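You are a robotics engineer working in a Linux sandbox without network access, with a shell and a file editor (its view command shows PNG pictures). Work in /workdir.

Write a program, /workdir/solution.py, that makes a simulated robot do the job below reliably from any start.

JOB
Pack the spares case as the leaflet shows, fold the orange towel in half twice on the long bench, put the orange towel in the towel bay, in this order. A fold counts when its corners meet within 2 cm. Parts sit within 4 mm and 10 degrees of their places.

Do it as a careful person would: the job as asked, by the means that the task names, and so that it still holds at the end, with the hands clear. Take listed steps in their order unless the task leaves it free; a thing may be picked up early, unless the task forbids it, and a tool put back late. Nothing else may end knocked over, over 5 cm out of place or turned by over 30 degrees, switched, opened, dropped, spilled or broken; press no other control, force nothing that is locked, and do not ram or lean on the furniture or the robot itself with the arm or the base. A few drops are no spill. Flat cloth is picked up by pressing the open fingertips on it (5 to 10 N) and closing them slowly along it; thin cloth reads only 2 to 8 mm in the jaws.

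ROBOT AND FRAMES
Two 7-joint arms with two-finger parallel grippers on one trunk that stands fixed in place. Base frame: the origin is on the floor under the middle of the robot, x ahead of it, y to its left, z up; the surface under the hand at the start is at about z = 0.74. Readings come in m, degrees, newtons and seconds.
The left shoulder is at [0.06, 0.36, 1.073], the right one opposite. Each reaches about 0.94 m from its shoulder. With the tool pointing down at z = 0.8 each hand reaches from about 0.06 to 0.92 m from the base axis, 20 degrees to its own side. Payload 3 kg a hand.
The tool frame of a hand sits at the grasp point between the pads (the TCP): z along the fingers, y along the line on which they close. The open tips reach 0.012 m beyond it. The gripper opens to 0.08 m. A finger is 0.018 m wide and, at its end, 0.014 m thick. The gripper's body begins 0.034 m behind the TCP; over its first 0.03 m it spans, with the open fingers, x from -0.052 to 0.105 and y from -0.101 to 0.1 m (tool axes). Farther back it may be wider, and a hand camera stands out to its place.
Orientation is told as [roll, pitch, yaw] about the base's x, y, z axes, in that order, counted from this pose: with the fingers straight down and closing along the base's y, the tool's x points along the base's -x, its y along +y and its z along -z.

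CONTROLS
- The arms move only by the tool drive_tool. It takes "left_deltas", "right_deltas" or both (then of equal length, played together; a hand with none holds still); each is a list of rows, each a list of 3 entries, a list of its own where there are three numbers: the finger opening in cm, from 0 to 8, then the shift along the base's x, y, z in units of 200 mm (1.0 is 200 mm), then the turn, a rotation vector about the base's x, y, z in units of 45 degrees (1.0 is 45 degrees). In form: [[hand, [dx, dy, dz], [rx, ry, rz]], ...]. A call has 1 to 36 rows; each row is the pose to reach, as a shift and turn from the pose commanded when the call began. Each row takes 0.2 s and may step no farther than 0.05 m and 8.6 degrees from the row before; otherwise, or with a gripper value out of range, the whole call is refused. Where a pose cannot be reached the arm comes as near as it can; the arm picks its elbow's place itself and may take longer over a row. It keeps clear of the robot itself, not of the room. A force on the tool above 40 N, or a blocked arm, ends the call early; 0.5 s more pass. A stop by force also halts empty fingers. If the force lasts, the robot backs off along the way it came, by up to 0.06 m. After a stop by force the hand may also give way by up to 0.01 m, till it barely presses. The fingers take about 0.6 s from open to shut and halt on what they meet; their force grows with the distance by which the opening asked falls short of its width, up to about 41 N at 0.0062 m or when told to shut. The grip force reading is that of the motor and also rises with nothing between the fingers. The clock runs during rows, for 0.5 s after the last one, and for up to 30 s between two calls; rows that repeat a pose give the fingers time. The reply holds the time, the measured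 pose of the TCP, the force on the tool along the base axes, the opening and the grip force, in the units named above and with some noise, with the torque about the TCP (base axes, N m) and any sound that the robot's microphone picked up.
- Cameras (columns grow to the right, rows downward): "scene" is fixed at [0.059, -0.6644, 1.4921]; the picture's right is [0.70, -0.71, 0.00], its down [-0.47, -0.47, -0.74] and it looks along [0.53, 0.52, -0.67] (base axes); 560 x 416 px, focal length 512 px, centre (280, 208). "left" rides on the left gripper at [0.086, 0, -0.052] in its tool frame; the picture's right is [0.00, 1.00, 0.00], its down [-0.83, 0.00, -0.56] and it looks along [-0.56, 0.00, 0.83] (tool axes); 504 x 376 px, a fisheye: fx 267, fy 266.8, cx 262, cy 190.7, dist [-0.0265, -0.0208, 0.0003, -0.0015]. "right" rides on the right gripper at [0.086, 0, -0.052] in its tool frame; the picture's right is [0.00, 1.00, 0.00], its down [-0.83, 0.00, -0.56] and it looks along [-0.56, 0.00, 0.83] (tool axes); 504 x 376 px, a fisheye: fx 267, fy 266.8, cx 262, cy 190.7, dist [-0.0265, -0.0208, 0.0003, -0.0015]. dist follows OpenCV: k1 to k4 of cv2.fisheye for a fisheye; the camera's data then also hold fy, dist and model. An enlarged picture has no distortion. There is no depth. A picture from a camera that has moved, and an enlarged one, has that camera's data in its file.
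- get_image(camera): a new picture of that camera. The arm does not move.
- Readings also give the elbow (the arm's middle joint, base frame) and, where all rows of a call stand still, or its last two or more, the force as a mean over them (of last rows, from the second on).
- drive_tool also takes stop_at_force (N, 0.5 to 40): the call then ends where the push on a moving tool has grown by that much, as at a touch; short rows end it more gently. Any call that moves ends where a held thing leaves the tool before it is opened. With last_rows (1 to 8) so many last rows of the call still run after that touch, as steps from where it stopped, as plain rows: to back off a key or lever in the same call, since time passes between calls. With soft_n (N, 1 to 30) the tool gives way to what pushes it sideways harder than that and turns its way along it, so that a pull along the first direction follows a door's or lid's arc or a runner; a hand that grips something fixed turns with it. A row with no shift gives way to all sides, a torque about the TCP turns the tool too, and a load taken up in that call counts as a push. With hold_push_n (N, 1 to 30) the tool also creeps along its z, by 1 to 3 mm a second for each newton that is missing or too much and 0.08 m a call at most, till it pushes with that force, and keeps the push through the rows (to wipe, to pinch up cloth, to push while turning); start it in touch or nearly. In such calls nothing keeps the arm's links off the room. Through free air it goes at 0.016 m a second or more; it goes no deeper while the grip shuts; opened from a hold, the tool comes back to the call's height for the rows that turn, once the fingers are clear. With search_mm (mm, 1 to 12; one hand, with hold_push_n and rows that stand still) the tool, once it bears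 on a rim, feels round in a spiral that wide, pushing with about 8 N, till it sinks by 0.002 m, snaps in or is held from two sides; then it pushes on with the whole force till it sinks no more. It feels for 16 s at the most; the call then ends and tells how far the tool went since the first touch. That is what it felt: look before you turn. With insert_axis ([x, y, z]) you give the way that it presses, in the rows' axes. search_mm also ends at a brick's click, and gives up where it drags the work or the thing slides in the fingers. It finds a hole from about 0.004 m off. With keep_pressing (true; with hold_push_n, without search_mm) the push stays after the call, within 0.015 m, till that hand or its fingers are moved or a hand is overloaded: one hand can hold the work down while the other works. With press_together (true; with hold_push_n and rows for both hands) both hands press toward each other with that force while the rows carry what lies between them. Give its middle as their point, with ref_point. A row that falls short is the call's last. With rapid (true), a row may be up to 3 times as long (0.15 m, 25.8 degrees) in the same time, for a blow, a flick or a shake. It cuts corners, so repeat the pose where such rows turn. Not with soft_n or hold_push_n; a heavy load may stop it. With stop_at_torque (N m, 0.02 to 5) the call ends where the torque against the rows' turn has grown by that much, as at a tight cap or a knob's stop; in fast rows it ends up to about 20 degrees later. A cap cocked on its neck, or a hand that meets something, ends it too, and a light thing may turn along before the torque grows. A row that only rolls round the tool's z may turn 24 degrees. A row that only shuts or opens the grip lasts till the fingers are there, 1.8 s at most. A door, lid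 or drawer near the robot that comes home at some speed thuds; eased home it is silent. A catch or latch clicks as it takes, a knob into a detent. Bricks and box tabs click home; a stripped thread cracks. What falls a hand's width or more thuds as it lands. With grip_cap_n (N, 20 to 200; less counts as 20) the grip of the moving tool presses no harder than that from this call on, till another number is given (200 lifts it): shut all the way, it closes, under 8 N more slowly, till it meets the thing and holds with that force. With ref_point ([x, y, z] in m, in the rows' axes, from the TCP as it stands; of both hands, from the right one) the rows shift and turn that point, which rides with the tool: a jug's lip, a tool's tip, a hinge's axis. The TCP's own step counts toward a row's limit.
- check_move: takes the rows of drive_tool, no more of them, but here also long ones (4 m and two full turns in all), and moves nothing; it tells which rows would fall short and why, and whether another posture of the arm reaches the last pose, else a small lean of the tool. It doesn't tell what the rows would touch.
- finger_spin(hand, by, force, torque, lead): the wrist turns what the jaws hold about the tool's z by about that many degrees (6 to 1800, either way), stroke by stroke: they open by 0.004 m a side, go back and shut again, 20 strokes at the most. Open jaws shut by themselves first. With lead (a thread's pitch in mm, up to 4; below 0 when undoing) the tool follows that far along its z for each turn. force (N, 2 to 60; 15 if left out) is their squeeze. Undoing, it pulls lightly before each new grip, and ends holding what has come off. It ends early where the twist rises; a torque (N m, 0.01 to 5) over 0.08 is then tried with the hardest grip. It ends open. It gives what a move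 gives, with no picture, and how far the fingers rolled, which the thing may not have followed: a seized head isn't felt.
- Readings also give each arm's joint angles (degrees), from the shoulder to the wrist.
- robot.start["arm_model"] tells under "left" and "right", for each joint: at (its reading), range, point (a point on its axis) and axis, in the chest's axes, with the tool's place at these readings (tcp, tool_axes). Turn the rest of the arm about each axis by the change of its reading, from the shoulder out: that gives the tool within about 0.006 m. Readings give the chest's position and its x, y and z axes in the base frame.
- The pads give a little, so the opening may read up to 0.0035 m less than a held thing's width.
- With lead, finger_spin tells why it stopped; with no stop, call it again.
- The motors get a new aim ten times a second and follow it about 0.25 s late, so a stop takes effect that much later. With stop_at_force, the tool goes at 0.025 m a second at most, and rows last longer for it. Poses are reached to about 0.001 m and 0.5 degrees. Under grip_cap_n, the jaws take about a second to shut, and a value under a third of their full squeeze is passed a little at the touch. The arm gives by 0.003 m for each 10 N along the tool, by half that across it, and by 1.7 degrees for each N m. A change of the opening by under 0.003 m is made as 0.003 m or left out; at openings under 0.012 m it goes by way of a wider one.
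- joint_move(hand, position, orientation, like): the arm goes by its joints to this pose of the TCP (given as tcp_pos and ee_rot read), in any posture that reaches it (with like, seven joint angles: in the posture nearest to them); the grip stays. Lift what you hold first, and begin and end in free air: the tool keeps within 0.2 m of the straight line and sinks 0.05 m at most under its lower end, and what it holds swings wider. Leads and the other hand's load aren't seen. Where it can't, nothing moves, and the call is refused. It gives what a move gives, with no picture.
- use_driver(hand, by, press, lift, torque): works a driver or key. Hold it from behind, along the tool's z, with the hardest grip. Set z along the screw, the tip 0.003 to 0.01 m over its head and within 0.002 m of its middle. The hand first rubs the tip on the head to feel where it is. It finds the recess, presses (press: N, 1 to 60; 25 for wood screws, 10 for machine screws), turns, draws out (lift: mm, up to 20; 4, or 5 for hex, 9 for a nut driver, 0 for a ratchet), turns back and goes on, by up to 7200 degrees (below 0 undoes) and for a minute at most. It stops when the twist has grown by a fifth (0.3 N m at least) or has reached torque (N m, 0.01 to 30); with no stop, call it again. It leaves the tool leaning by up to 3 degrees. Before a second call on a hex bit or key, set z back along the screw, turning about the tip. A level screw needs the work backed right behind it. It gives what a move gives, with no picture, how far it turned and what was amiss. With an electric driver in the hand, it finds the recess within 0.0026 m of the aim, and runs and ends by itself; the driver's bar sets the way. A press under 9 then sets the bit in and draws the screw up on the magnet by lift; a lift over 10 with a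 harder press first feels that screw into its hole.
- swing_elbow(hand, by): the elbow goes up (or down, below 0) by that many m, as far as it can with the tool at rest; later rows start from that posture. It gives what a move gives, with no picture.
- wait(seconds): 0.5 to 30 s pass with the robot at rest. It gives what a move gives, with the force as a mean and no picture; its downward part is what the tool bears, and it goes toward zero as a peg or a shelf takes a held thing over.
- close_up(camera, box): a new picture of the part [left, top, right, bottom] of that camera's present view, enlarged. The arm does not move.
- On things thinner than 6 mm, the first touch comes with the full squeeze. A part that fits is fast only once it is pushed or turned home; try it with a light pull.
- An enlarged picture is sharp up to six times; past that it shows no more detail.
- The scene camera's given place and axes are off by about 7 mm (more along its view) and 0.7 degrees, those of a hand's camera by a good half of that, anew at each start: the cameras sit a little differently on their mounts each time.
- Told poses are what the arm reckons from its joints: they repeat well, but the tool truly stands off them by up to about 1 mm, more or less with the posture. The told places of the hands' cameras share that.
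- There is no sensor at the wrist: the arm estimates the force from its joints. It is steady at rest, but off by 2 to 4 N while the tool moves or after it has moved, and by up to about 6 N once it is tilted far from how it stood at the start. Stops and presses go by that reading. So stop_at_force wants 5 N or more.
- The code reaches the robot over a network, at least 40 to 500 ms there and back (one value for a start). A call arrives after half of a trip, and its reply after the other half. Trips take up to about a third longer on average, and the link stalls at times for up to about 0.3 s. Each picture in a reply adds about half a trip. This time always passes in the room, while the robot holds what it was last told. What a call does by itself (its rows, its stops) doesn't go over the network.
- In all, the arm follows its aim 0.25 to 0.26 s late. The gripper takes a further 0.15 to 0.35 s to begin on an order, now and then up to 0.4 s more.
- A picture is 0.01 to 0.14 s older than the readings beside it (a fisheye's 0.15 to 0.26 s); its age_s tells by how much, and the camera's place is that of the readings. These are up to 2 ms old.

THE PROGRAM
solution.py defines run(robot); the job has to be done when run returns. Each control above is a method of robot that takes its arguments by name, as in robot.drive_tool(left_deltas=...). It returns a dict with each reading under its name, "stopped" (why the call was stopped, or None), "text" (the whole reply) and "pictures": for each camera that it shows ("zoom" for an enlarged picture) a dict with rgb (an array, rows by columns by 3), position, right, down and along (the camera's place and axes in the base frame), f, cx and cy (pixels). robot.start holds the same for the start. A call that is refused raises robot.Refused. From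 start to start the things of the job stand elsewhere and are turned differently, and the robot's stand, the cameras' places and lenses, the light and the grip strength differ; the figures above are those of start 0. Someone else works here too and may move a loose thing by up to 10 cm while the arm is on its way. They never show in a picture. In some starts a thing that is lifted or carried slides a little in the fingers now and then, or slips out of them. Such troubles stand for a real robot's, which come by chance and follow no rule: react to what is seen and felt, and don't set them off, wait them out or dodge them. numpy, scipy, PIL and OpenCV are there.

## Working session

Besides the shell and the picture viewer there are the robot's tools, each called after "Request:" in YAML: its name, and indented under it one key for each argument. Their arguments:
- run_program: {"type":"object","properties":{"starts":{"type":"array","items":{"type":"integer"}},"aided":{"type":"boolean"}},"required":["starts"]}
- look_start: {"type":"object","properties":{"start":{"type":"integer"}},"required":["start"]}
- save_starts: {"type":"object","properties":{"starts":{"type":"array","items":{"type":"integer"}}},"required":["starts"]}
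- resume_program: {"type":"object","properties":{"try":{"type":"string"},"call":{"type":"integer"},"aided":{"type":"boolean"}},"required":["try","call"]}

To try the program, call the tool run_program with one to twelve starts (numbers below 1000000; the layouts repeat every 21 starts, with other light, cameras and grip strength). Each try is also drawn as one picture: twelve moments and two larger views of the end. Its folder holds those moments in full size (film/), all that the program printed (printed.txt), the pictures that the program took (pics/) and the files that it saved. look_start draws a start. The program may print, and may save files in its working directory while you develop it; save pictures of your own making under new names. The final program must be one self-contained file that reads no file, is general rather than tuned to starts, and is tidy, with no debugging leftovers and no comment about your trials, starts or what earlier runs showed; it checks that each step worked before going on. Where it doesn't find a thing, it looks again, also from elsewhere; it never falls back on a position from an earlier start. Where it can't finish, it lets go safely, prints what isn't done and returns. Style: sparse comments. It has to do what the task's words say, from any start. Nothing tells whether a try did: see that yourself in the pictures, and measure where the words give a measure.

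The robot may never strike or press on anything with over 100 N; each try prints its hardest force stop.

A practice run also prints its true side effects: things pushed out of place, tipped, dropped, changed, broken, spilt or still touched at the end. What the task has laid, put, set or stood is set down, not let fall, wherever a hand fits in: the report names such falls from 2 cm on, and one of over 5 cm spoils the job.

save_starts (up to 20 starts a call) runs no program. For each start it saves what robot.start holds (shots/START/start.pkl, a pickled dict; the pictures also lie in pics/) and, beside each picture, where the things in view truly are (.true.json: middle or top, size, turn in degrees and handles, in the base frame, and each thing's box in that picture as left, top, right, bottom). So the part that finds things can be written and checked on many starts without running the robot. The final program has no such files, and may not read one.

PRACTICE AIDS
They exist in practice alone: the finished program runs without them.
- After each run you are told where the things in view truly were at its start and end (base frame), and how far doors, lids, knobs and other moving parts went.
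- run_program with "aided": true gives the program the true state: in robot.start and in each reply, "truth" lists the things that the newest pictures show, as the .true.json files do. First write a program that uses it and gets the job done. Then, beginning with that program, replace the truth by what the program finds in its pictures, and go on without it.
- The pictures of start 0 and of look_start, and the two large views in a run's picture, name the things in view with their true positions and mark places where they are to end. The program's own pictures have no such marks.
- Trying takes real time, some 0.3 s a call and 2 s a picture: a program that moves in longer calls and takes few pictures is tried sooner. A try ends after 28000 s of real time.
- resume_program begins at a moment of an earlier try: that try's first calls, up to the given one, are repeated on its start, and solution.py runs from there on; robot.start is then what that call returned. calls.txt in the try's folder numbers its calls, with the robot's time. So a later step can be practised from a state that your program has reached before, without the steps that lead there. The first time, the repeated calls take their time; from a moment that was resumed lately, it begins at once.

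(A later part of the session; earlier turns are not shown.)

```bash
cd /workdir && cat src/70_towel.py
```

```text
# ---------------------------------------------------------------- handling the towel

class Towel:
    """Spreads the towel, folds it by lifting it along each fold line, and stows it."""
    EDGE, INSET, LAYER = 0.275, 0.02, 0.006

    def __init__(self, rig, site):
        self.rig, self.site, self.place = rig, site, site.towel.mean(0)
        self.obstacles = site.obstacles()
        self.missed = []
        self.open_side = self.open_end = None

    def look(self, layers=1):
        rig, reach = self.rig, {1: 0.24, 2: 0.2, 4: 0.15}[layers]
        for _ in range(3):
            middle, plans = at(self.place, BENCH), []
            for hand in SIDE:
                yaw = heading(middle - SHOULDER[hand])
                eyes = middle + np.array([[-0.13, -0.07, 0], [-0.13, 0.07, 0], [-0.03, 0, 0]]) @ spin(yaw).T
                eyes[:, 2] += 0.13 + 1.1 * reach
                plans.append((max(viewpoint(hand, eye, middle, yaw)[1] for eye in eyes) + 0.05 * SIDE[hand], hand, eyes))
            _, hand, eyes = min(plans, key=lambda plan: plan[0])
            rig.park(OTHER[hand])
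            views = []
            for eye in eyes:
                rig.face(hand, eye, middle)
                views.append(rig.look(hand, middle, reach))
            cloth = Cloth(views, middle, 0.7 * layers * self.LAYER)
            self.place = cloth.centre
            if cloth.whole:
                break
            reach = 0.27
        return cloth

    def cost(self, hand, p, R, opening):
        """For stacks of poses: the strain, or more than 1 where the hand would touch something."""
        gap = hand_gaps(p, R, opening, self.obstacles).min(1)
        return np.maximum(strain(hand, p, R), 1 + (0.006 - gap) / 0.02)

    def pinch_pose(self, hand, spot, yaws, width, pitches=(0, -8, 8, 16)):
        """The easiest way to set a hand on a spot, with its cost."""
        options = list(itertools.product(yaws, pitches))
        R = np.array([tool(*option) for option in options])
        p = at(spot, BENCH + self.LAYER) - TIP * R[..., 2]
        cost = self.cost(hand, p, R, width)
        best = np.argmin(np.maximum(cost, 0.5) + [0.006 * abs(pitch - pitches[0]) for _, pitch in options])
        return (p[best], R[best]), cost[best]

    def pinch_poses(self, holds, width):
        """Poses for two hands at (spot, direction to the other hand), whether the hands swap them, and a cost."""
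        plans = []
        pitches = (0, -8, 8, 16) if norm(holds[0][0] - holds[1][0]) > 0.15 else (-8, -15)
        for swap in (1, -1):
            found = {hand: self.pinch_pose(hand, spot, [heading(way)], width, pitches)
                     for hand, (spot, way) in zip(SIDE, holds[::swap])}
            poses = {hand: pose for hand, (pose, _) in found.items()}
            crossed = heading(poses["left"][0] - poses["right"][0]) < 0
            cost = max([cost for _, cost in found.values()] + [1.1 - arms_apart(*poses.values()) / 0.1, crossed * 0.8])
            plans.append((cost, swap, poses))
        cost, swap, poses = min(plans, key=lambda plan: plan[0])
        return (poses, swap, cost) if cost < 0.9 else None

    def pinch(self, poses, width, thickness, press=7, least=0.002, toward=np.zeros(3), roll=0):
        """Press the fingertips on the cloth, close them along it and lift; whether every hand holds enough of it.

        With a direction, the hands follow as they close, so that the fingers on that side stay where they are.
        """
        rig = self.rig
        rig.park(*[hand for hand in SIDE if hand not in poses])
        if len(poses) > 1:
            rig.gather(poses, width)
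        if rig.move_both({hand: [rig.over(hand), (at(p, SAFE), eased(hand, at(p, SAFE), R)),
                                 (p + (thickness + 0.015) * UP, R)] for hand, (p, R) in poses.items()}, width):
            self.missed += [p for p, _ in poses.values()] * 3
            rig.park(*poses)
            return False
        for hand, (p, R) in poses.items():
            for _ in range(3):
                rig.move(hand, (p - 0.015 * UP, R), stop_at_force=6, pace=0.3)
                if rig.pose(hand)[0][2] < p[2] + thickness:
                    break
        openings = np.r_[[width] * 3, np.arange(width, 0.016, -0.006), [0] * 4]
        shifts = np.minimum(width - np.r_[width, openings[:-1]], width - 0.01) / 2
        dips = turn(np.radians(roll) * np.minimum(shifts / 0.015, 1)[:, None] ** 1.5 * np.cross(UP, toward))
        rig.drive({hand: [(rig.pose(hand)[0] + shift * toward, dip @ R, g) for g, shift, dip in zip(openings, shifts, dips)]
                   for hand, (_, R) in poses.items()}, hold_push_n=press)
        rig.move_both({hand: [(rig.pose(hand)[0] + 0.025 * UP, R)] for hand, (_, R) in poses.items()}, grip=0, rest=2)
        empty = [hand for hand in poses if rig.opening(hand) < least]
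        if empty:
            self.missed += [poses[hand][0] for hand in empty]
            rig.move_both({hand: [(p + thickness * UP, R)] for hand, (p, R) in poses.items()})
            self.release(poses, width)
        return not empty

    def release(self, hands, width):
        rig = self.rig
        rig.set_grip(hands, list(np.linspace(0.012, width, 4)) + [width] * 2)
        rig.move_both({hand: [rig.over(hand)] for hand in hands})

    def hold_poses(self, middle, line, span, roll=0):
        """Both hands on a line with their cameras outward, rolled about that line."""
        poses = {}
        for hand, side in SIDE.items():
            p = middle + side * span / 2 * bearing(line)
            R = turn(np.radians(roll) * bearing(line)) @ tool(line + 90 + 90 * side, -10 * (span < 0.15))
            poses[hand] = p, eased(hand, p, R)
        return poses

    def lay_options(self, lines, sense, span, width, length, run, hands=SIDE):
        """Ways to lay a cloth of this size, the roomiest first: a score, where the hands end and the heading of their line."""
        spots, options = self.site.spots(), []
        shape = np.array([[x, y, 0] for x in np.linspace(-length - run, 0.025, 7) for y in np.linspace(-0.5, 0.5, 7) * width])
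        slack = np.clip(-shape[:, 0] - length, 0, None) * 0.6
        for line in lines:
            way, load, apart = line - 90 * sense, 0, 1
            room = (self.site.room(spots[:, None] + shape @ spin(way).T) + slack).min(1)
            for back, rise, leans in ((0, 0.02, [0]), (length + run, length, [-12, 0, 20])):
                poses = {hand: (spots + rise * UP + SIDE[hand] * span / 2 * bearing(line) - back * bearing(way),
                                tool(line + 90 + 90 * SIDE[hand])) for hand in hands}
                for hand, (p, R) in poses.items():
                    load = np.maximum(load, np.min([strain(hand, p, leaning(hand, p, R, by)) for by in leans], axis=0))
                if span > 0.16:
                    apart = np.minimum(apart, arms_apart(*poses.values()))
            score = (np.minimum(room, 0.045) - 0.06 * np.maximum(load - 0.4, 0) - 0.3 * np.maximum(load - 0.8, 0)
                     - 25 * np.maximum(0.06 - apart, 0) ** 2 - 0.01 * norm(spots[:, :2] - [0.55, 0]))
            for i in np.argsort(-score)[:40]:
                poses = self.hold_poses(spots[i] + 0.022 * UP, line, span)
                cost = max(self.cost(hand, poses[hand][0][None], poses[hand][1][None], 0.04)[0] for hand in hands)
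                options.append((score[i] - (cost > 1), spots[i], line))
        return sorted(options, key=lambda option: -option[0])

    def lay(self, end, line, sense, span, drop, low, run, roll=0):
        """Lift the cloth between both hands and draw it out on the bench, sideways to their line."""
        rig = self.rig
        left, right = (rig.pose(hand)[0] for hand in SIDE)
        middle, line0, span0 = (left + right) / 2, heading(left - right), norm(left - right)
        way, top = bearing(line - 90 * sense), BENCH + drop + 0.045

        def through(stops, **options):
            poses = [self.hold_poses(*stop) for stop in stops]
            return rig.move_both({hand: [pose[hand] for pose in poses] for hand in SIDE}, **options)

        start, sweep = at(end - (drop + run) * way, top), wrap(line - 90) - wrap(line0 - 90)
        lifted = at(middle, min(top, BENCH + 0.205))
        stops = [(lifted, line0, span0)] + [(at(lifted + t * (start - lifted), top), line0 + t * sweep, span0)
                                            for t in np.linspace(0.2, 1, 5)]
        stopped = through(stops, rest=2)
        if not stopped and span > span0 + 0.004:
            through([(start, line, max(span - 0.015, span0)), (start, line, span)], stop_at_force=9, pace=0.4)
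        span = norm(rig.pose("left")[0] - rig.pose("right")[0])
        stops = [(at(end - back * way, BENCH + height), line, span, share * roll * sense) for back, height, share in (
            (drop + run, drop + 0.02, 1), (drop + run - 0.05, 0.72 * drop + 0.025, 1),
            (0.68 * drop + run - 0.05, 0.58 * drop + 0.025, 1), (-0.012, low + 0.02, 0.6), (0, low, 0))]
        if through(stops, rest=2) and through(stops[-2:]):
            rig.move_both({hand: [(at(rig.pose(hand)[0], BENCH + low), rig.pose(hand)[1])] for hand in SIDE}, stop_at_force=8)
        self.release(SIDE, 0.045)
        self.place = end - drop / 2 * way

    # Spreading

    def edge_holds(self, cloth):
        """Pairs of spots on one edge of the towel, most promising first, with the length of cloth between them."""
        def hold(corner, k):
            return corner.point + self.INSET * corner.ways[k] + 0.03 * corner.ways[1 - k], corner.ways[k]

        plans = []
        for a, b in itertools.permutations([corner for corner in cloth.corners if corner.score > 0.12], 2):
            chord = b.point - a.point
            if 0.13 < norm(chord) < self.EDGE + 0.025:
                skew = max(angle(a.ways[0], chord), angle(b.ways[1], -chord))
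                promise = np.sqrt(a.score * b.score) * (0.6 + norm(chord) / self.EDGE) / (1 + (skew / 50) ** 2)
                plans.append((promise, [hold(a, 0), hold(b, 1)], self.EDGE - 2 * self.INSET))
        for corner, k in itertools.product(cloth.corners, (0, 1)):
            length = min(corner.lengths[k], self.EDGE)
            if length > 0.135:
                end = corner.point + (length - 0.02) * corner.ways[k]
                end = cloth.outline[norm(cloth.outline - end).argmin()]
                along = unit(end - corner.point)
                spot = end + 0.03 * np.cross(UP, along) * (1 - 2 * k)
                holds = [hold(corner, k), (spot, -along)][::1 - 2 * k]
                plans.append((corner.score * length / self.EDGE, holds, 0))
        return sorted(plans, key=lambda plan: -plan[0] * 0.5 ** sum(self.misses(spot) for spot, _ in plan[1]))

    def misses(self, spot):
        return sum(norm((spot - other)[:2]) < 0.015 for other in self.missed)

    def spread_by_edge(self, cloth):
        for promise, holds, span in self.edge_holds(cloth):
            plan = promise > 0.12 and self.pinch_poses(holds, 0.04)
            if plan:
                poses, swap, _ = plan
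                if self.pinch(poses, 0.04, max(cloth.read(cloth.height, [spot for spot, _ in holds]).max(), 0) + 0.002):
                    span = max(span, norm(holds[0][0] - holds[1][0]))
                    across = self.site.bench.yaw + 180
                    _, end, line = self.lay_options(across + np.array([0, -12, 12]), -swap, span, self.EDGE, 0.245, 0.05)[0]
                    self.lay(end, line, -swap, span, 0.245, 0.022, 0.05)
                return True
        return False

    def spread_by_tip(self, cloth):
        """Hang the towel from one point and draw it out, which bares the corner farthest from there."""
        rig, options = self.rig, []
        tips = [(corner.score, corner.point, corner.inward) for corner in cloth.corners]
        tips += [(0, point, unit(cloth.centre - point)) for point in cloth.outline[::25]]
        for (score, point, inward), hand in itertools.product(tips, SIDE):
            spot = point + 0.04 * inward
            pose, cost = self.pinch_pose(hand, spot, heading(inward) + np.array([90, -90]), 0.045)
            worth = score + 3 * norm(point - cloth.centre) - max(cost, 0.5) - 5 * (cost > 0.9) - 0.4 * self.misses(spot)
            options.append((worth, hand, pose, inward))
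        worth, hand, pose, inward = max(options, key=lambda option: option[0])
        if worth < -3:
            raise Trouble("the towel lies out of reach")
        if self.pinch({hand: pose}, 0.045, max(cloth.read(cloth.height, pose[0]), 0) + 0.012):
            _, end, line = self.lay_options(self.site.bench.yaw + np.array([180, 165, 195]), -1, 0, 0.2, 0.35, 0, [hand])[0]
            way, yaw = bearing(line + 90), min(line, line - 180, key=lambda yaw: abs(wrap(yaw + 45 * SIDE[hand])))
            stops = [at(end - back * way, BENCH + height) for back, height in
                     ((0.2, 0.39), (0.35, 0.38), (0.29, 0.28), (0.14, 0.12), (-0.02, 0.045), (0, 0.024))]
            rig.move(hand, rig.over(hand), *[(p, eased(hand, p, tool(yaw))) for p in stops], rest=2)
            self.release([hand], 0.045)
            self.place = end - 0.17 * way

    def spread(self):
        """Returns the towel's picture once it lies flat."""
        for _ in range(16):
            cloth = self.look()
            corners, stray = cloth.quad()
            sides = norm(corners - np.roll(corners, 1, axis=0))
            if stray < 0.014 and sides.min() > 0.93 * self.EDGE and np.percentile(cloth.height[cloth.mask], 80) < 0.011:
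                return cloth
            if not self.spread_by_edge(cloth):
                self.spread_by_tip(cloth)
        raise Trouble("the towel does not come to lie flat")

    # Folding

    def end_poses(self, middle, way, span):
        """Both hands across the strip, their wrists leaning outward and a little back from its way."""
        across = np.cross(UP, way) * np.sign(way[0])
        return {hand: (middle + side * span / 2 * across,
                       turn(np.radians(-8) * np.cross(UP, way)) @ tool(heading(-side * across), -12))
                for hand, side in SIDE.items()}

    def end_cost(self, near, far, span):
        """The cost of turning one end of a strip over onto the other."""
        way, cost = unit(far - near), 0
        for middle in (near + 0.018 * UP, (near + far) / 2 + 0.11 * UP, far + 0.02 * way + 0.045 * UP):
            poses = self.end_poses(middle, way, span)
            cost = max(cost, 0.85 - arms_apart(*poses.values()) / 0.1,
                       *[self.cost(hand, p[None], R[None], 0.06)[0] for hand, (p, R) in poses.items()])
        return cost

    def fold_once(self, cloth):
        """Pinch the fold line at both ends, lift, and lay the doubled cloth down as a strip that points at the robot."""
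        corners, _ = cloth.quad()
        middles = [cloth.outline[norm(cloth.outline - end).argmin()] for end in (corners + np.roll(corners, -1, axis=0)) / 2]
        span, lays = self.EDGE - 2 * self.INSET, []
        for line, sense in itertools.product((15, 25, 35, 145, 155, 165), (1, -1)):
            for score, end, _ in self.lay_options([line], sense, span, self.EDGE, 0.135, 0.05)[:40:4]:
                ends = [end - 0.035 * bearing(line - 90 * sense) + k * self.EDGE / 2 * bearing(line) for k in (1, -1)]
                lays.append((score - 0.08 * max(min(self.end_cost(*ends[::k], 0.09) for k in (1, -1)), 0.4), end, line, sense))
        _, end, line, sense = max(lays, key=lambda lay: lay[0])
        self.open_side = -bearing(line - 90 * sense)
        for pair in sorted([middles[::2], middles[1::2]], key=lambda pair: abs(pair[0][0] - pair[1][0])):
            a, b = sorted(pair, key=lambda point: -point[1])
            along = unit(b - a)
            plan = self.pinch_poses([(a + self.INSET * along, along), (b - self.INSET * along, -along)], 0.04)
            if plan and plan[1] == 1:
                if not self.pinch(plan[0], 0.04, self.LAYER):
                    return False
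                self.lay(end, line, sense, 0, 0.135, 0.035, 0.05, 45)
                return True
        self.spread_by_edge(cloth) or self.spread_by_tip(cloth)
        return False

    def let_flop(self, poses, way, width):
        """Open the jaws while moving on, so that the nipped edge falls forward."""
        rig = self.rig
        openings = np.r_[np.linspace(0.014, width, 5), width, width]
        shifts = np.r_[0, 0.55 * (openings[:-1] - 0.008)]
        stopped = rig.drive({hand: [(p + shift * way, R, g) for shift, g in zip(shifts, openings)]
                             for hand, (p, R) in poses.items()})
        rig.move_both({hand: [(rig.pose(hand)[0] + 0.06 * UP, R)] for hand, (_, R) in poses.items()})
        return not stopped

    def fold_again(self, cloth):
        """Take the strip by the corners of one end and lay them on those of the other."""
        rig = self.rig
        corners, _ = cloth.quad()
        middles = (corners + np.roll(corners, -1, axis=0)) / 2
        sides, ends = sorted([middles[::2], middles[1::2]], key=lambda pair: norm(pair[0] - pair[1]))
        span = max(norm(sides[0] - sides[1]) - 0.048, 0.09)
        near, far = min((ends, ends[::-1]), key=lambda pair: self.end_cost(*pair, span))
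        way = self.open_end = unit(far - near)
        poses = self.end_poses(near + 0.012 * way + 0.018 * UP, way, span)
        if self.end_cost(near, far, span) > 1 or not self.pinch(poses, 0.05, 2 * self.LAYER, 12, 0.003, way, -11):
            return False
        start, end = (rig.pose("left")[0] + rig.pose("right")[0]) / 2, far - 0.051 * way + 0.042 * UP
        t = np.linspace(0, 1, 7)[1:, None]
        arc = start + (0.3 - 0.3 * np.cos(np.pi * t) + 0.4 * t) * (end - start) + 0.062 * np.sin(np.pi * t) * UP
        arc = [self.end_poses(middle, way, span) for middle in arc]
        stopped = rig.move_both({hand: [stop[hand] for stop in arc] for hand in SIDE}, rest=1)
        self.place = far - 0.07 * way
        return self.let_flop(arc[-1], way, 0.06) and not stopped

    def top_corner(self, cloth):
        """The corner where the four tips lie, the two ways in from it, and how far along each the top tip lies."""
        corners, _ = cloth.quad()
        k = np.argmax(corners @ (self.open_side + self.open_end))
        back, across = sorted(unit(corners[[k - 1, k - 3]] - corners[k]), key=lambda way: way @ self.open_end)
        top = corners[k] + 4 * self.LAYER * UP
        short = cloth.top_edge(top + 0.006 * across, back, across)
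        return corners[k], back, across, short, cloth.top_edge(top + short * back, across, back)

    def tug(self, corner, back, across, short, aside):
        """The outer layer has the longer way round the fold: nip its edge alone and draw it forward."""
        spot = corner + (short + 0.013) * back + (max(aside, 0) + 0.022) * across + 0.018 * UP
        options = [(hand, turn(np.radians(-2) * np.cross(UP, back)) @ tool(heading(sign * across)))
                   for hand in SIDE for sign in (1, -1)]
        hand, R = min(options, key=lambda option: self.cost(option[0], spot[None], option[1][None], 0.04)[0])
        clear = self.cost(hand, spot[None], R[None], 0.04)[0] < 1
        if clear and self.pinch({hand: (spot, R)}, 0.04, 4 * self.LAYER, 6, 0.002, back):
            end = at(corner + 0.014 * back + (0.026 + 0.3 * max(aside, 0)) * across, BENCH + 0.044)
            self.rig.move(hand, (end, R), pace=0.2, rest=1)
            self.let_flop({hand: (end, R)}, -back, 0.046)

    def is_strip(self, cloth):
        corners, stray = cloth.quad()
        sides = np.sort(norm(corners - np.roll(corners, 1, axis=0)))
        if stray > 0.014 or sides[2] < 0.92 * self.EDGE or sides[0] < 0.12 or sides[1] > 0.152:
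            return False
        a, b = corners[np.argsort(corners @ self.open_side)[2:]] + 2 * self.LAYER * UP
        inward = unit(cloth.centre - at((a + b) / 2, BENCH))
        return all(cloth.top_edge(p + 0.01 * unit(q - p), inward, unit(q - p)) < 0.014 for p, q in ((a, b), (b, a)))

    def gap(self, cloth):
        """How far apart the four tips of the twice folded towel lie, as far as that shows from above."""
        corners, stray = cloth.quad()
        sides = norm(corners - np.roll(corners, 1, axis=0))
        if stray > 0.015 or sides.min() < 0.115 or sides.max() > 0.168:
            return np.inf
        return np.hypot(*self.top_corner(cloth)[3:])

    def fold_twice(self):
        """Returns the picture of the folded towel, or None if the folds did not come off."""
        if not self.fold_once(self.spread()):
            return None
        for _ in range(3):
            cloth = self.look(2)
            if not self.is_strip(cloth):
                return None
            if self.fold_again(cloth):
                break
        return self.square_up()

    def square_up(self):
        """Returns the picture of the twice folded towel once its tips meet, or None."""
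        for tugs in range(4):
            cloth = self.look(4)
            gap = self.gap(cloth)
            if gap < 0.014 + 0.0015 * tugs:
                return cloth
            if gap > 0.048 or tugs == 3:
                return None
            self.tug(*self.top_corner(cloth))

    # Stowing

    def stow(self, corners):
        """Carry the folded towel by a pinch in its middle."""
        rig, case, plans = self.rig, self.site.case, []
        middle, bay = corners.mean(0), case.world(BAY)
        for hand, k in itertools.product(SIDE, range(4)):
            (p, R), cost = self.pinch_pose(hand, middle, [heading(corners[k] - corners[k - 1])], 0.08)
            for yaw in case.yaw + np.arange(0, 360, 90):
                goal = at(bay, FLOOR + 4 * self.LAYER + TIP)
                held = eased(hand, goal, tool(yaw, angle(R[:, 2], -UP) * np.sign(R[2, 0])))
                load = max(cost, self.cost(hand, goal[None], held[None], 0.08)[0], 0.4) + angle(held[:, 2], R[:, 2]) / 100
                plans.append((load + rows_needed(hand, (p, R), (goal, held)) / 300, hand, (p, R), goal, held))
        load, hand, pose, goal, held = min(plans, key=lambda plan: plan[0])
        if not self.pinch({hand: pose}, 0.08, 4 * self.LAYER, 10, 0.012):
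            return
        rig.go({hand: [rig.over(hand), (at(goal, SAFE), held), (goal + 0.03 * UP, held)]}, pace=0.6)
        rig.move(hand, (goal - 0.006 * UP, held), stop_at_force=6, pace=0.3)
        self.release([hand], 0.08)
        change = spin(yaw_and_tilt(held)[0] - yaw_and_tilt(pose[1])[0])
        self.place, self.open_side, self.open_end = bay, change @ self.open_side, change @ self.open_end

    def in_bay(self, cloth):
        return (np.abs(self.site.case.local(cloth.outline) - BAY)[:, :2] < [0.096, 0.092]).all()

    def put_away(self, cloth):
        """Whether the folded towel has come to lie in its bay, still folded."""
        self.obstacles = self.site.obstacles()
        for _ in range(4):
            self.stow(cloth.quad()[0])
            cloth = self.square_up()
            if not cloth or self.in_bay(cloth):
                return bool(cloth)
        return False
```

```bash
cd /workdir && cat src/90_job.py src/30_site.py && cat exp_u.py exp_u4.py exp_u5.py
```

```text
# ---------------------------------------------------------------- the job

def clear_hands(rig):
    """Set down whatever a hand still holds, and take both hands away."""
    for hand in SIDE:
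        if rig.asked[hand] == 0:
            p, R = rig.pose(hand)
            if rig.opening(hand) > 0.002:
                rig.move(hand, (at(p, BENCH + 0.025), R), stop_at_force=8)
            rig.set_grip([hand], [min(rig.opening(hand) + 0.03, 0.08)] * 3)
    rig.park(*SIDE)


def fold_and_stow(rig, site, packer):
    towel = Towel(rig, site)
    for _ in range(8):
        try:
            cloth = towel.fold_twice()
            if cloth:
                packer.survey_case()
                if towel.put_away(cloth):
                    site.towel = np.zeros((0, 3))
                    return True
        except Trouble as trouble:
            print(f"Starting on the towel again: {trouble}.")
            clear_hands(rig)
            towel.place = look_round(rig, lambda mosaic: find_towel(mosaic, site.bench)).mean(0)
    return False


def run(robot):
    rig, parts, stowed = Rig(robot), SHAPES, False
    try:
        calibrate(rig)
        site = look_round(rig, find_site)
        packer = Packer(rig, site)
        packer.survey()
        parts = packer.pack_all()
        stowed = fold_and_stow(rig, site, packer)
        packer.inspect()
        parts = packer.unpacked() and packer.pack_all()
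    except (Trouble, robot.Refused) as trouble:
        print(f"Stopped: {trouble}.")
    try:
        clear_hands(rig)
    except (Trouble, robot.Refused) as trouble:
        print(f"The hands may not be clear: {trouble}.")
    undone = [f"packing the {shape.name}" for shape in parts] + ["folding and stowing the towel"] * (not stowed)
    print("Not done: " + ", ".join(undone) + "." if undone else "Done.")
# ---------------------------------------------------------------- the bench and what stands on it

BENCH_HALF, BOARD_HALF, CASE_HALF, LEAFLET_HALF = (0.95, 0.399), (0.08, 0.155), (0.098, 0.176), (0.21, 0.095)
BOARD_TOP, FLOOR, FOAM, RIM = BENCH + 0.008, BENCH + 0.005, BENCH + 0.017, BENCH + 0.03
BAY, FOAM_MIDDLE, FOAM_HALF = np.array([0, 0.082, FLOOR]), np.array([0, -0.091, 0]), np.array([0.094, 0.08])


class Slab:
    """A rectangle on the bench; its own frame keeps the base frame's heights."""

    def __init__(self, centre, yaw, half):
        self.centre, self.yaw, self.half = at(centre, 0), yaw, np.array(half)
        self.axes = spin(yaw)

    def world(self, points):
        return np.asarray(points) @ self.axes.T + self.centre

    def local(self, points):
        return (points - self.centre) @ self.axes

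    def distance(self, points):
        d = np.abs(self.local(points)[..., :2]) - self.half
        return norm(np.maximum(d, 0)) + np.minimum(d.max(-1), 0)

    def corners(self, z):
        return self.world(box_corners([*-self.half, z], [*self.half, z]))

    def border(self, z, spacing=0.008):
        return self.world(rounded_box(*self.half, 0.002, spacing)[0] + z * UP)


class Site:
    """Where things are. The case's y points to its towel bay, the bench's and the leaflet's away from the robot."""

    def __init__(self, bench, board, case, leaflet, wood):
        self.bench, self.board, self.case, self.leaflet, self.wood = bench, board, case, leaflet, wood
        self.parts = {}
        self.towel = np.zeros((0, 3))

    def seat(self, shape):
        """A shape in its pocket."""
        return Part(shape, self.case.world(at(shape.pocket, FLOOR + shape.height / 2)), self.case.axes)

    def seated(self, part):
        seat = self.seat(part.shape)
        askew = 0 if part.shape.round else 90 - abs(90 - angle(part.axes[:, 0], seat.axes[:, 0]))
        return norm(part.centre - seat.centre) < 0.005 and max(part.tilt(), askew) < 7

    def leaflet_face(self):
        return self.leaflet.world([[x, -0.095 + 0.134 * t, BENCH + 0.265 * t]
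                                   for x in np.linspace(-0.21, 0.21, 22) for t in np.linspace(0, 1, 16)])

    def leaflet_hull(self):
        return self.leaflet.world([[x, y, z] for x in (-0.225, 0.225)
                                   for y, z in ((-0.105, BENCH), (0.11, BENCH), (0.04, BENCH + 0.28))])

    def obstacles(self, without=None):
        divider = [[x, -0.009, RIM] for x in np.arange(-0.09, 0.1, 0.008)]
        points = [self.case.border(RIM), self.case.border(RIM - 0.012), self.case.world(divider)]
        if self.leaflet:
            points.append(self.leaflet_face())
        return np.concatenate(points + [part.skin() for shape, part in self.parts.items() if shape is not without])

    def room(self, points):
        """The distance to the nearest thing that stands on the bench, or to its edge."""
        slabs = [slab.distance(points) for slab in (self.board, self.case, self.leaflet) if slab]
        return np.min(slabs + [-self.bench.distance(points)], axis=0)

    def spots(self, spacing=0.015):
        """A grid of free points on the bench in front of the robot."""
        grid = np.array([[x, y, BENCH] for x in np.arange(0.3, 0.85, spacing) for y in np.arange(-0.4, 0.3, spacing)])
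        return grid[self.room(grid) > 0.03]
import os
PREC=0
def nextpar():
    Q=eval(open('/workdir/tmp/queue.txt').read())
    for i,q in enumerate(Q):
        try: os.mkdir('/workdir/tmp/q/%d'%i); return q
        except FileExistsError: pass
def true_site(robot):
    robot.get_image(camera='scene')
    T=robot.T; S=lambda n,half,k='centre': Slab(T[n][k],T[n]['yaw'],half) if n in T else None
    return Site(S('long bench',BENCH_HALF,'top'),S('spares board',BOARD_HALF),S('yellow spares case',CASE_HALF),S('spares leaflet',LEAFLET_HALF),{})
def shot(robot,P,half=55):
    u,v=View(robot.scene).project(P).astype(int).tolist()
    z=robot.close_up(camera='scene',box=[u-half,v-half,u+half,v+half])['pictures']['zoom']; cv2.imwrite('s%03d.jpg'%robot.n,z['rgb'][:,:,::-1])
def cs(robot):
    r=robot.get_image(camera='scene'); robot.scene=r['pictures']['scene']
    if not any(t['name']=='orange towel' for t in r['truth']): robot.get_image(camera='left')
    return np.array(robot.T['orange towel']['own_corners'])
class Strip:
    """truth: frame with x along way (toward the stationary end), y toward the open side"""
    def __init__(s,robot,toward_robot=True):
        s.robot=robot; C=cs(robot); o=np.argsort(C[:,0]*(1 if toward_robot else -1)); st,mv=o[:2],o[2:]
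        st=st[np.argsort(C[st,2])]; mv=mv[np.argsort(-C[mv,2])]; s.order=np.r_[st,mv]
        s.way=unit((C[st].mean(0)-C[mv].mean(0))*[1,1,0]); s.side=np.cross(UP,s.way); s.side*=np.sign((C.mean(0)-robot.T['orange towel']['centre'])@s.side)
        s.o=at(C[st[0]],BENCH); s.F=np.array([s.way,s.side,UP]).T
    def st(s,tag,rig=None,pic=False,at_=-.08):
        C=cs(s.robot)[s.order]; Q=(C-s.o)@s.F*1000
        log(tag,' '.join('(%d %d %d)'%tuple(np.round(q)) for q in Q),'MAX %d'%norm(Q[:,None,:2]-Q[:,:2]).max(),rig and [rig.opening(h) for h in SIDE])
        if pic: shot(s.robot,s.o+at_*s.way-.06*s.side+.02*UP,65)
        return C
def shift_top(tw,S,C,q):
    rig=tw.rig; way,side=S.way,S.side; a,b=at(C[1],BENCH),at(C[2],BENCH)
    spots=[a-q['inset']*way-q['deep']*side,b+q['inset']*way-q['deep']*side]
    poses,_,_=tw.pinch_poses([(spots[0],-way),(spots[1],way)],q['sw'])
    tw.pinch(poses,q['sw'],.012,q['spress'],0,-side); S.st(' top pinched',rig)
    P0={h:rig.pose(h) for h in SIDE}; h=q['lift']
    stops=[(0,h-.025,-.008),(q['s'],h-.025,-.008),(q['s'],q['low']-.025,0)]
    rig.move_both({k:[(p+s*way+z*UP+y*side,poses[k][1]) for s,z,y in stops] for k,(p,R) in P0.items()},pace=.4,rest=1); S.st(' top laid',rig,q.get('pics'),-.137)
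    tw.let_flop({k:(rig.pose(k)[0],poses[k][1]) for k in SIDE},side,.044); return S.st('shifted',rig)
def end_poses(middle,way,span,roll):
    across=np.cross(UP,way)*np.sign(way[0])
    return {hand:(middle+side*span/2*across,turn(np.radians(roll)*np.cross(UP,way))@tool(heading(-side*across),-12)) for hand,side in SIDE.items()}
def f2(tw,S,C,q):
    rig=tw.rig; way,side=S.way,S.side
    far=at(C[0],BENCH)-.067*side+.002*way; near=at(C[3],BENCH)-.067*side-.002*way; span=.09
    poses=end_poses(near+q['in2']*way+.018*UP,way,span,q['roll0'])
    rig.gather(poses,q['w']); rig.move_both({h:[(at(p,SAFE),R),(p+.03*UP,R),(p+.012*UP,R)] for h,(p,R) in poses.items()},q['w'],rest=1)
    w=q['w']; openings=np.r_[[w]*6,np.arange(w,.016,-q.get('step',.006)),[0]*4]
    shifts=np.minimum(w-np.r_[w,openings[:-1]],w-.01)/2
    dips=turn(np.radians(q['dip'])*np.minimum(shifts/(w/2-.01),1)[:,None]**1.5*np.cross(UP,way))
    rig.drive({h:[(p+.006*UP+s*way*q.get('comp',1),dp@R,g) for g,s,dp in zip(openings,shifts,dips)] for h,(p,R) in poses.items()},hold_push_n=q['press'])
    S.st(' shut',rig)
    rig.move_both({h:[(rig.pose(h)[0]+.03*UP+.012*way,R)] for h,(p,R) in poses.items()},grip=0,rest=2)
    C=S.st(' pinched',rig); log('   tips rel tcp',(C[2:]-rig.pose('left')[0])@S.F*1000)
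    if q.get('track',1): far=at(C[0],BENCH)-.067*side+.002*way
    start=(rig.pose('left')[0]+rig.pose('right')[0])/2; end=far-q['short']*way+q['z']*UP
    t=np.linspace(0,1,7)[1:,None]
    arc=start+(.3-.3*np.cos(np.pi*t)+.4*t)*(end-start)+q['arc']*np.sin(np.pi*t)*UP
    arc=[end_poses(m,way,span,q['roll0']+k*(q['roll']-q['roll0'])) for m,k in zip(arc,t[:,0])]
    r=rig.move_both({h:[s[h] for s in arc] for h in SIDE},rest=1); S.st(' laid %s'%r,rig,q.get('pics'))
    openings=np.r_[np.linspace(.014,q['open'],5),q['open'],q['open']]; shifts=np.r_[0,openings[:-1]-.008]
    rig.drive({h:[(p+s*(q['go']*way+q['rise']*UP),R,g) for s,g in zip(shifts,openings)] for h,(p,R) in arc[-1].items()})
    rig.move_both({h:[(rig.pose(h)[0]+.07*UP,R)] for h,(p,R) in arc[-1].items()},rest=2)
    return S.st('END',rig,True)
D0=dict(s=0,inset=.022,deep=.03,sw=.04,spress=6,lift=.035,low=.006, in2=.025,roll0=-8,dip=-11,w=.06,press=12,spine=0,short=.04,z=.044,arc=.062,roll=30,open=.05,go=.45,rise=.25,back=True)
def run(robot):
    robot=spy(robot); rig=Rig(robot); site=true_site(robot); site.towel=np.zeros((1,3)); tw=Towel(rig,site)
    d=nextpar(); q={**D0,**d}; log(d); S=Strip(robot,q['back']); C=S.st('start')
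    if q['s']: C=shift_top(tw,S,C,q)
    f2(tw,S,C,q)
exec(open('/workdir/exp_u.py').read())
def ridge(rig,poses,way,q):
    w=q['w']
    rig.park(*[h for h in SIDE if h not in poses])
    if len(poses)>1: rig.gather(poses,w)
    r=rig.move_both({h:[rig.over(h),(at(p,SAFE),R),(p+.03*UP,R),(p+.012*UP,R)] for h,(p,R) in poses.items()},w,rest=1)
    if r: log('STOP',r)
    openings=np.r_[[w]*6,np.arange(w,.016,-q.get('step',.006)),[0]*4]
    shifts=np.minimum(w-np.r_[w,openings[:-1]],w-.01)/2
    dips=turn(np.radians(q['dip'])*np.minimum(shifts/(w/2-.01),1)[:,None]**1.5*np.cross(UP,way))
    rig.drive({h:[(p+.006*UP+s*way*q.get('comp',1),dp@R,g) for g,s,dp in zip(openings,shifts,dips)] for h,(p,R) in poses.items()},hold_push_n=q['press'])
    rig.move_both({h:[(rig.pose(h)[0]+.03*UP+.012*way,R)] for h,(p,R) in poses.items()},grip=0,rest=2)
def carry(rig,S,yaws,ends,way,q,tag):
    t=np.linspace(0,1,7)[1:,None]; stops={}
    for h in ends:
        start=rig.pose(h)[0]; arc=start+(.3-.3*np.cos(np.pi*t)+.4*t)*(ends[h]-start)+q['arc']*np.sin(np.pi*t)*UP
        stops[h]=[(p,turn(np.radians(q['roll0']+k*(q['roll']-q['roll0']))*np.cross(UP,way))@tool(yaws[h])) for p,k in zip(arc,t[:,0])]
    r=rig.move_both(stops,rest=1); S.st(' laid %s'%r,rig,q.get('pics'))
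    openings=np.r_[np.linspace(.014,q['open'],5),q['open'],q['open']]; shifts=np.r_[0,openings[:-1]-.008]
    rig.drive({h:[(s_[-1][0]+s*(q['go']*way+q['rise']*UP),s_[-1][1],g) for s,g in zip(shifts,openings)] for h,s_ in stops.items()})
    rig.move_both({h:[(rig.pose(h)[0]+.07*UP,s[-1][1])] for h,s in stops.items()},rest=2)
    return S.st(tag,rig,True)
def f2one(rig,S,C,q):
    way,side=S.way,S.side; near=at(C[3],BENCH)-q['mid']*side-.002*way
    spot=near+q['in2']*way+.018*UP
    opts=[(h,y) for h in SIDE for y in (heading(side),heading(-side))]
    Rof=lambda y,r: turn(np.radians(r)*np.cross(UP,way))@tool(y)
    h,y=min(opts,key=lambda o: max(strain(o[0],spot[None],Rof(o[1],-15)[None])[0],strain(o[0],spot[None]+.22*way,Rof(o[1],30)[None])[0]))
    log('hand',h,y); ridge(rig,{h:(spot,Rof(y,q['roll0']))},way,q); C=S.st(' pinched',rig,q.get('pics'),-.22)
    far=at(C[:2].mean(0),BENCH)-q['mid']*side+.002*way
    return carry(rig,S,{h:y},{h:far-q['short']*way+q['z']*UP},way,q,'END')
def run(robot):
    robot=spy(robot); rig=Rig(robot)
    d=nextpar(); q={**D0,**dict(mid=.06,short=.05),**d}; log(d); S=Strip(robot,True); C=S.st('start')
    f2one(rig,S,C,q)
exec(open('/workdir/exp_u4.py').read())
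class Flat(Strip):
    """order: A_st (near, stationary side), B_st (far), B_mv (far), A_mv (near)"""
    def __init__(s,robot,sgn):
        s.robot=robot; C=cs(robot); o=np.argsort(-C[:,1]*sgn); st,mv=o[:2],o[2:]
        st=st[np.argsort(C[st,0])]; mv=mv[np.argsort(-C[mv,0])]; s.order=np.r_[st,mv]; C=C[s.order]
        s.way=unit((C[0]-C[3])*[1,1,0]); s.side=np.cross(UP,s.way); s.side*=-np.sign(s.side[0])
        s.o=at(C[0],BENCH); s.F=np.array([s.way,s.side,UP]).T
def f1(rig,S,C,q):
    way,lat=S.side,S.way; C=np.array([at(c,BENCH) for c in C]); i=q['inset']
    pairs=[(C[1]-i*lat,C[0]-i*lat,heading(-lat)),(C[2]+i*lat,C[3]+i*lat,heading(lat))]
    pairs=dict(zip(SIDE,sorted(pairs,key=lambda p:-p[0][1])))
    yaws={h:p[2] for h,p in pairs.items()}
    ridge(rig,{h:(a-.002*way+q['in2']*way+.018*UP,turn(np.radians(q['roll0'])*np.cross(UP,way))@tool(y)) for h,(a,b,y) in pairs.items()},way,q); C2=S.st(' pinched',rig)
    return carry(rig,S,yaws,{h:b+.002*way-q['short']*way+q['s']*lat+q['z']*UP for h,(a,b,y) in pairs.items()},way,q,'F1')
def run(robot):
    robot=spy(robot); rig=Rig(robot)
    d1,d2=nextpar(); log(d1,d2); q1={**D0,**dict(inset=.03,s=.011,short=.05,z=.036,roll0=-3,dip=-5,press=8,sgn=-1),**d1}; q2={**D0,**dict(mid=.06,short=.047),**d2}
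    S=Flat(robot,q1['sgn']); C=S.st('start'); C=f1(rig,S,C,q1)
    f2one(rig,S,C,q2)
```

```bash
cd /workdir && cat devtail.py packlog.py exp_full.py exp_t30.py build.py lg.sh ul.sh uq.sh; cat tmp/c1.py tmp/c3.py
```

```text
import pickle, time, sys
class Spy:
    """dev: logs calls, keeps truth, pickles views"""
    def __init__(s,r):
        s.r=r; s.start=r.start; s.Refused=r.Refused; s.T={}; s.n=0; s.upd(r.start)
        if not all(h in (r.start.get('pictures') or {}) for h in SIDE):
            got=[s.upd(r.get_image(camera=h)) for h in SIDE]; s.n=3; s.start={**r.wait(seconds=.5),'pictures':{**got[0]['pictures'],**got[1]['pictures']}}
    def upd(s,r):
        s.time=r.get('time_s',getattr(s,'time',0))
        for t in r.get('truth') or []: s.T[t['name']]=t
        return r
    def __getattr__(s,name):
        def f(**kw):
            r=s.upd(getattr(s.r,name)(**kw)); s.n+=1
            if name=='drive_tool':
                o={k:v for k,v in kw.items() if 'deltas' not in k}
                print(s.n,r['time_s'],round(time.time()-T0),[(h[0],len(kw[h+'_deltas']),r[h+'_tcp_pos'],r[h+'_ee_rot'],r[h+'_wrist_force'],r[h+'_opening'],r[h+'_grip_force'],r[h+'_joint angles']) for h in SIDE if h+'_deltas' in kw],o,r['stopped'] or '',[l for l in r['text'].split('\n') if 'sound' in l or 'short' in l or 'heard' in l] or '',file=CALLS,flush=True)
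            return r
        return f
CALLS=open('drive.txt','w'); LOG=open('log.txt','w'); VIEWS=open('views.pkl','wb'); SPY=[None]; T0=time.time()
def log(*a):
    with np.printoptions(precision=4 if "PREC" not in globals() else PREC,suppress=True,linewidth=200): print('[%d]'%SPY[0].n,*a,file=LOG,flush=True)
def spy(robot):
    SPY[0]=Spy(robot); return SPY[0]
_look=Rig.look
def _look2(self,hand,centre=None,radius=None,*a,**k):
    v=_look(self,hand,centre,radius,*a,**k); d=dict(v.data); d['rgb']=cv2.imencode('.jpg',v.rgb,[1,97,cv2.IMWRITE_JPEG_SAMPLING_FACTOR,cv2.IMWRITE_JPEG_SAMPLING_FACTOR_444])[1]
    v.n=SPY[0].n
    pickle.dump(dict(n=v.n,data=d,hand=hand,tool=v.tool,opening=v.opening,mount=self.mount[hand].copy(),centre=centre,radius=radius,truth=dict(SPY[0].T),by=sys._getframe(1).f_code.co_name),VIEWS); VIEWS.flush()
    return v
Rig.look=_look2
import re
def _tr(shape):
    t=[t for n,t in SPY[0].T.items() if n.endswith(shape.name)]
    return t[0] if t else None
def _d(part):
    if not part: return None
    t=_tr(part.shape); s='%s c%s tilt %.1f'%(part.shape.name,np.round(part.centre,4),part.tilt())
    if hasattr(part,'score'): s+=' sc %.2f con %.2f m %.2f odds %.2f'%(part.score,part.contour,part.match,part.rest.odds)
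    s+=' sup %.2f'%part.support
    if t: s+=' | err %s ttilt %s'%(np.round((part.centre-t['centre'])*1000,1),t['tilt'])
    return s
def _wrap(owner,name,after,before=None):
    f=getattr(owner,name) if owner else globals()[name]
    def g(*a,**k):
        if before: before(*a,**k)
        try: r=f(*a,**k)
        except Trouble as e:
            log('TROUBLE in',name,':',e); raise
        if after: after(r,*a,**k)
        return r
    setattr(owner,name,g) if owner else globals().__setitem__(name,g)
PARTS=open('parts.pkl','wb')
def _keep(kind,part,views):
    if part: pickle.dump((kind,part.shape.name,part.centre,part.axes,[v.n for v in views]),PARTS); PARTS.flush()
_wrap(None,'settle',lambda r,p,rest,views,reaches: (log('  confirm',_d(r)),_keep('confirm',r,views)) if len(reaches)==4 else None)
_wrap(None,'find_part',lambda r,sh,site,views,*a: (log('  find',sh.name,_d(r)),_keep('find',r,views)))
_wrap(None,'fit_held',lambda r,p,v,k: log('  held None') if not r else (log('  held',_d(r),'shift(tool)',np.round((r.centre-p.centre)@v.tool[1]*1000,1),'swing %.1f'%angle(r.axis,p.axis),'con %.2f'%contour(r,[v])[0]),_keep('held',r,[v])))
def _slab(r,slab,*a,**k):
    t=SPY[0].T.get('yellow spares case')
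    if slab.half[0]==CASE_HALF[0]: log('  case sup %.2f'%r[1],'shift',np.round((r[0].world(FOAM_MIDDLE)-slab.world(FOAM_MIDDLE))[:2]*1000,1),'%.2f'%(r[0].yaw-slab.yaw),t and np.round((r[0].centre-t['centre'])[:2]*1000,1))
_wrap(None,'snap_slab',_slab)
def _mv(m,site,terrain,part,*a):
    if not m: return log('PLAN none',_d(part))
    log('PLAN t=%.0f'%SPY[0].time,part.shape.name,m.hand,'cost %.2f'%m.cost,'hold',np.round(m.hold.p[0]*1000+[0,0,part.shape.height*500]),'pitch %.0f'%(angle(m.hold.R[0][:,2],-UP)*np.sign(m.hold.R[0][2,0])),'w %.1f'%(m.hold.width[0]*1000),'case' if m.goals.in_case else 'bench',np.round(m.pose[0],3),np.round(m.goal[0],3))
_wrap(None,'plan_move',_mv)
_wrap(Packer,'lower',lambda r,s,h,*a,**k: (r or s.rig.now['stopped']) and log('  lower left %.1f'%(r*1000),s.rig.now[h+'_wrist_force'],(s.rig.now['stopped'] or '')[:70]))
_wrap(Packer,'pick',lambda r,s,p,t,m: log('  picked' if r else '  not picked','%.1f'%(s.rig.opening(m.hand)*1000)))
_wrap(Packer,'place',lambda r,s,*a: log('  placed',_d(r)))
_wrap(Packer,'search',None,lambda s,sh: log('SEARCH',sh.name))
_wrap(Packer,'pack',lambda r,s,sh: log('PACKED' if sh in s.packed else 'FAILED',sh.name,'t=%.0f'%SPY[0].time))
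_wrap(Packer,'feel_in',lambda r,s,h,pose: log('  FEEL left %.1f'%(r*1000),np.round((s.rig.pose(h)[0]-pose[0])*1000,1),s.rig.now[h+'_wrist_force'],s.rig.now['stopped'],[l for l in s.rig.now['text'].split('\n') if not re.match(r'(left|right|time|chest)[_ ]',l)]))
_wrap(Packer,'inspect',lambda r,s: (log('INSPECTED',[x.name for x in s.unpacked()],'t=%.0f'%SPY[0].time),verdict()),lambda s: log('INSPECT'))
_wrap(None,'orient',lambda r,p,v: r is not p and log('  FLIPPED',p.shape.name))
def _tc():
    t=SPY[0].T.get('orange towel')
    if not t: return ''
    C=np.array(t['own_corners']); D=np.sort(norm(C[:,None,:2]-C[:,:2])[np.triu_indices(4,1)])*1000
    return 'TRUE d %s z %s'%(np.round(D).astype(int),np.round((C[:,2]-BENCH)*1000).astype(int))
def _lk(c,s,layers=1):
    q,stray=c.quad(); log('LOOK',layers,'t=%.0f'%SPY[0].time,np.round(c.centre[:2],3),'sides',np.round(norm(q-np.roll(q,1,0))*1000).astype(int),'stray %.0f'%(stray*1000),_tc())
_wrap(Towel,'look',_lk)
_wrap(Towel,'pinch',lambda r,s,poses,*a,**k: log('  pinch',r,[(h[0],np.round(poses[h][0][:2],3).tolist(),s.rig.opening(h)) for h in poses]))
for _n in ('lay','fold_once','fold_again','is_strip','spread_by_edge','spread_by_tip','in_bay','put_away','stow'): _wrap(Towel,_n,lambda r,*a,_n=_n: log(' ',_n,r))
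_wrap(Towel,'gap',lambda r,s,c: log('  gap %.1f'%(r*1000),np.round(np.array(s.top_corner(c)[3:])*1000,1) if r<1 else ''))
_wrap(Towel,'fold_twice',lambda r,s: log('FOLDED' if r else 'FOLD FAILED','t=%.0f'%SPY[0].time))
def verdict():
    T=SPY[0].T; t=T.get('yellow spares case')
    if not t: return
    c=Slab(t['centre'],t['yaw'],CASE_HALF); out=[]
    for sh in SHAPES:
        p=_tr(sh)
        if p: out.append('%s %.1f/%d'%(sh.name.split()[0][:4]+sh.name.split()[-1][:2],norm(c.local(np.array(p['centre']))-at(sh.pocket,FLOOR+sh.height/2))*1000,p['tilt']))
    log('END',*out)
_unw=Rig.unwind
def _unw2(s,h,p,R):
    q=s.now[h+'_joint angles']; t=SPY[0].time; r=_unw(s,h,p,R); log('  unwind',h,r,np.round(q).astype(int),'->',np.round(s.now[h+'_joint angles']).astype(int),'%.1fs'%(SPY[0].time-t)); return r
Rig.unwind=_unw2
_drv=Rig.drive
def _drv2(s,rows,**o):
    r=_drv(s,rows,**o)
    if r=='out of reach': log('  SHORT',sys._getframe(2).f_code.co_name,re.findall(r'(\w+) hand out of reach.*?\((row.*?degrees)',s.now['text']))
    return r
Rig.drive=_drv2
_run=run
LIMIT=1700
_get=Spy.__getattr__
def _limited(s,name):
    if s.__dict__.get('time',0)>LIMIT: raise SystemExit('dev limit')
    return _get(s,name)
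Spy.__getattr__=_limited
def run(robot):
    robot=spy(robot)
    try: _run(robot)
    finally: verdict(); log('END towel',_tc(),'t',robot.time,'real',time.time()-T0)
LIMIT=750
_get=Spy.__getattr__
def _limited(s,name):
    if s.__dict__.get('time',0)>LIMIT: raise SystemExit('dev limit')
    return _get(s,name)
Spy.__getattr__=_limited
def run(robot):
    robot=spy(robot)
    try:
        rig=Rig(robot); calibrate(rig); site=look_round(rig,find_site); packer=Packer(rig,site); packer.survey()
        log('stowed',fold_and_stow(rig,site,packer))
    finally: log('END towel',_tc(),'t',robot.time,'real',time.time()-T0)
import sys,glob
def build(tail=None,out='/workdir/solution.py'):
    s='\n\n'.join(open(f).read().strip('\n')+'\n' for f in sorted(glob.glob('/workdir/src/*.py')))
    open('/workdir/sol.py','w').write(s)
    if tail: s+='\n\n'+open('/workdir/devtail.py').read()+'\n\n'+open('/workdir/packlog.py').read()+'\n\n'+open(tail).read()
    open(out,'w').write(s)
if __name__=='__main__':
    if len(sys.argv)>1 and sys.argv[1]=='lib': build(None,'/dev/null')
    else: build(sys.argv[1] if len(sys.argv)>1 else None)
#!/bin/bash
# compact log: lg.sh run [from] [to]
sed -e 's/c\[[^]]*\] //; s/ odds 0.00//; s/ sup [0-9.]* |/ |/; s/  */ /g; s/\[ /[/g; s/ \]/]/g' /workdir/runs/$1/log.txt | awk -v a=${2:-0} -v b=${3:-99999} '{n=substr($1,2)+0; if(n>=a&&n<=b) print}' | cut -c1-150
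#!/bin/bash
for r in "$@"; do echo "== $r"; grep -v ' pinch \|unwind' /workdir/runs/$r*/log.txt | cut -c1-170; done
#!/bin/bash
rm -rf /workdir/tmp/q/*; echo "$1" > /workdir/tmp/queue.txt
import sys; sys.path.insert(0,'/workdir')
from dv import *
ims=[];labs=[]
for a in sys.argv[1:]:
    run,ns=a.split(':'); V=views(run)
    for n in map(int,ns.split(',')):
        vs=[v for v in V if n-5<v.n<=n]
        for v in vs[:1]+vs[-1:]:
            im=bgr(v).copy()
            for c in v.truth['orange towel']['own_corners']:
                u=v.project(np.array(c)); cv2.circle(im,(int(u[0]),int(u[1])),2,(0,255,0),-1)
            ims.append(im); labs.append('%s %d'%(run,v.n))
mont(ims,'/workdir/tmp/o.png',4,.75,labs)
import sys; sys.path.insert(0,'/workdir')
from dv import *
from sol import *
ims=[];labs=[]
for a in sys.argv[1:]:
    run,n=a.split(':'); n=int(n)
    vs=[v for v in views(run) if v.by=='look' and n-6<v.n<=n][-3:]
    P=np.array(vs[0].truth['orange towel']['centre']); g=np.arange(-.08,.08,.0005); X,Y=np.meshgrid(P[0]+g,P[1]+g); W=np.dstack([X,Y,0*X+.746]); L=[]
    for v in vs:
        grey=np.log(np.float32(v.rgb).mean(-1)+5); w=blur(grey,.7)-blur(grey,2.2); L.append(v.sample(w,v.project(W)))
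    print(a,vs[0].hand,'mm/px %.2f'%(1000*norm(vs[0].eye-P)/vs[0].focal[0]),'std',[round(float(l.std()),4) for l in L],'mount',np.round(vs[0].mount[:3]*1000,1),np.round(np.degrees(vs[0].mount[3:]),2),vs[0].data.get('age_s'))
    for i,j in ((0,1),(0,2),(1,2)):
        r=cv2.matchTemplate(L[i],L[j][30:-30,30:-30],cv2.TM_CCOEFF_NORMED); k=np.unravel_index(r.argmax(),r.shape); d=(np.array(k[::-1])-30)*.5; b=unit((vs[j].eye-vs[i].eye)[:2])
        print('   ',i,j,'peak %.2f'%r.max(),'along %.1f across %.1f'%(d@b,d@[-b[1],b[0]]),'second %.2f'%np.percentile(r,99))
    ims.append(bgr(vs[0])[130:380,130:380]); labs.append(a)
mont(ims,'/workdir/tmp/o.png',4,1.4,labs)
```

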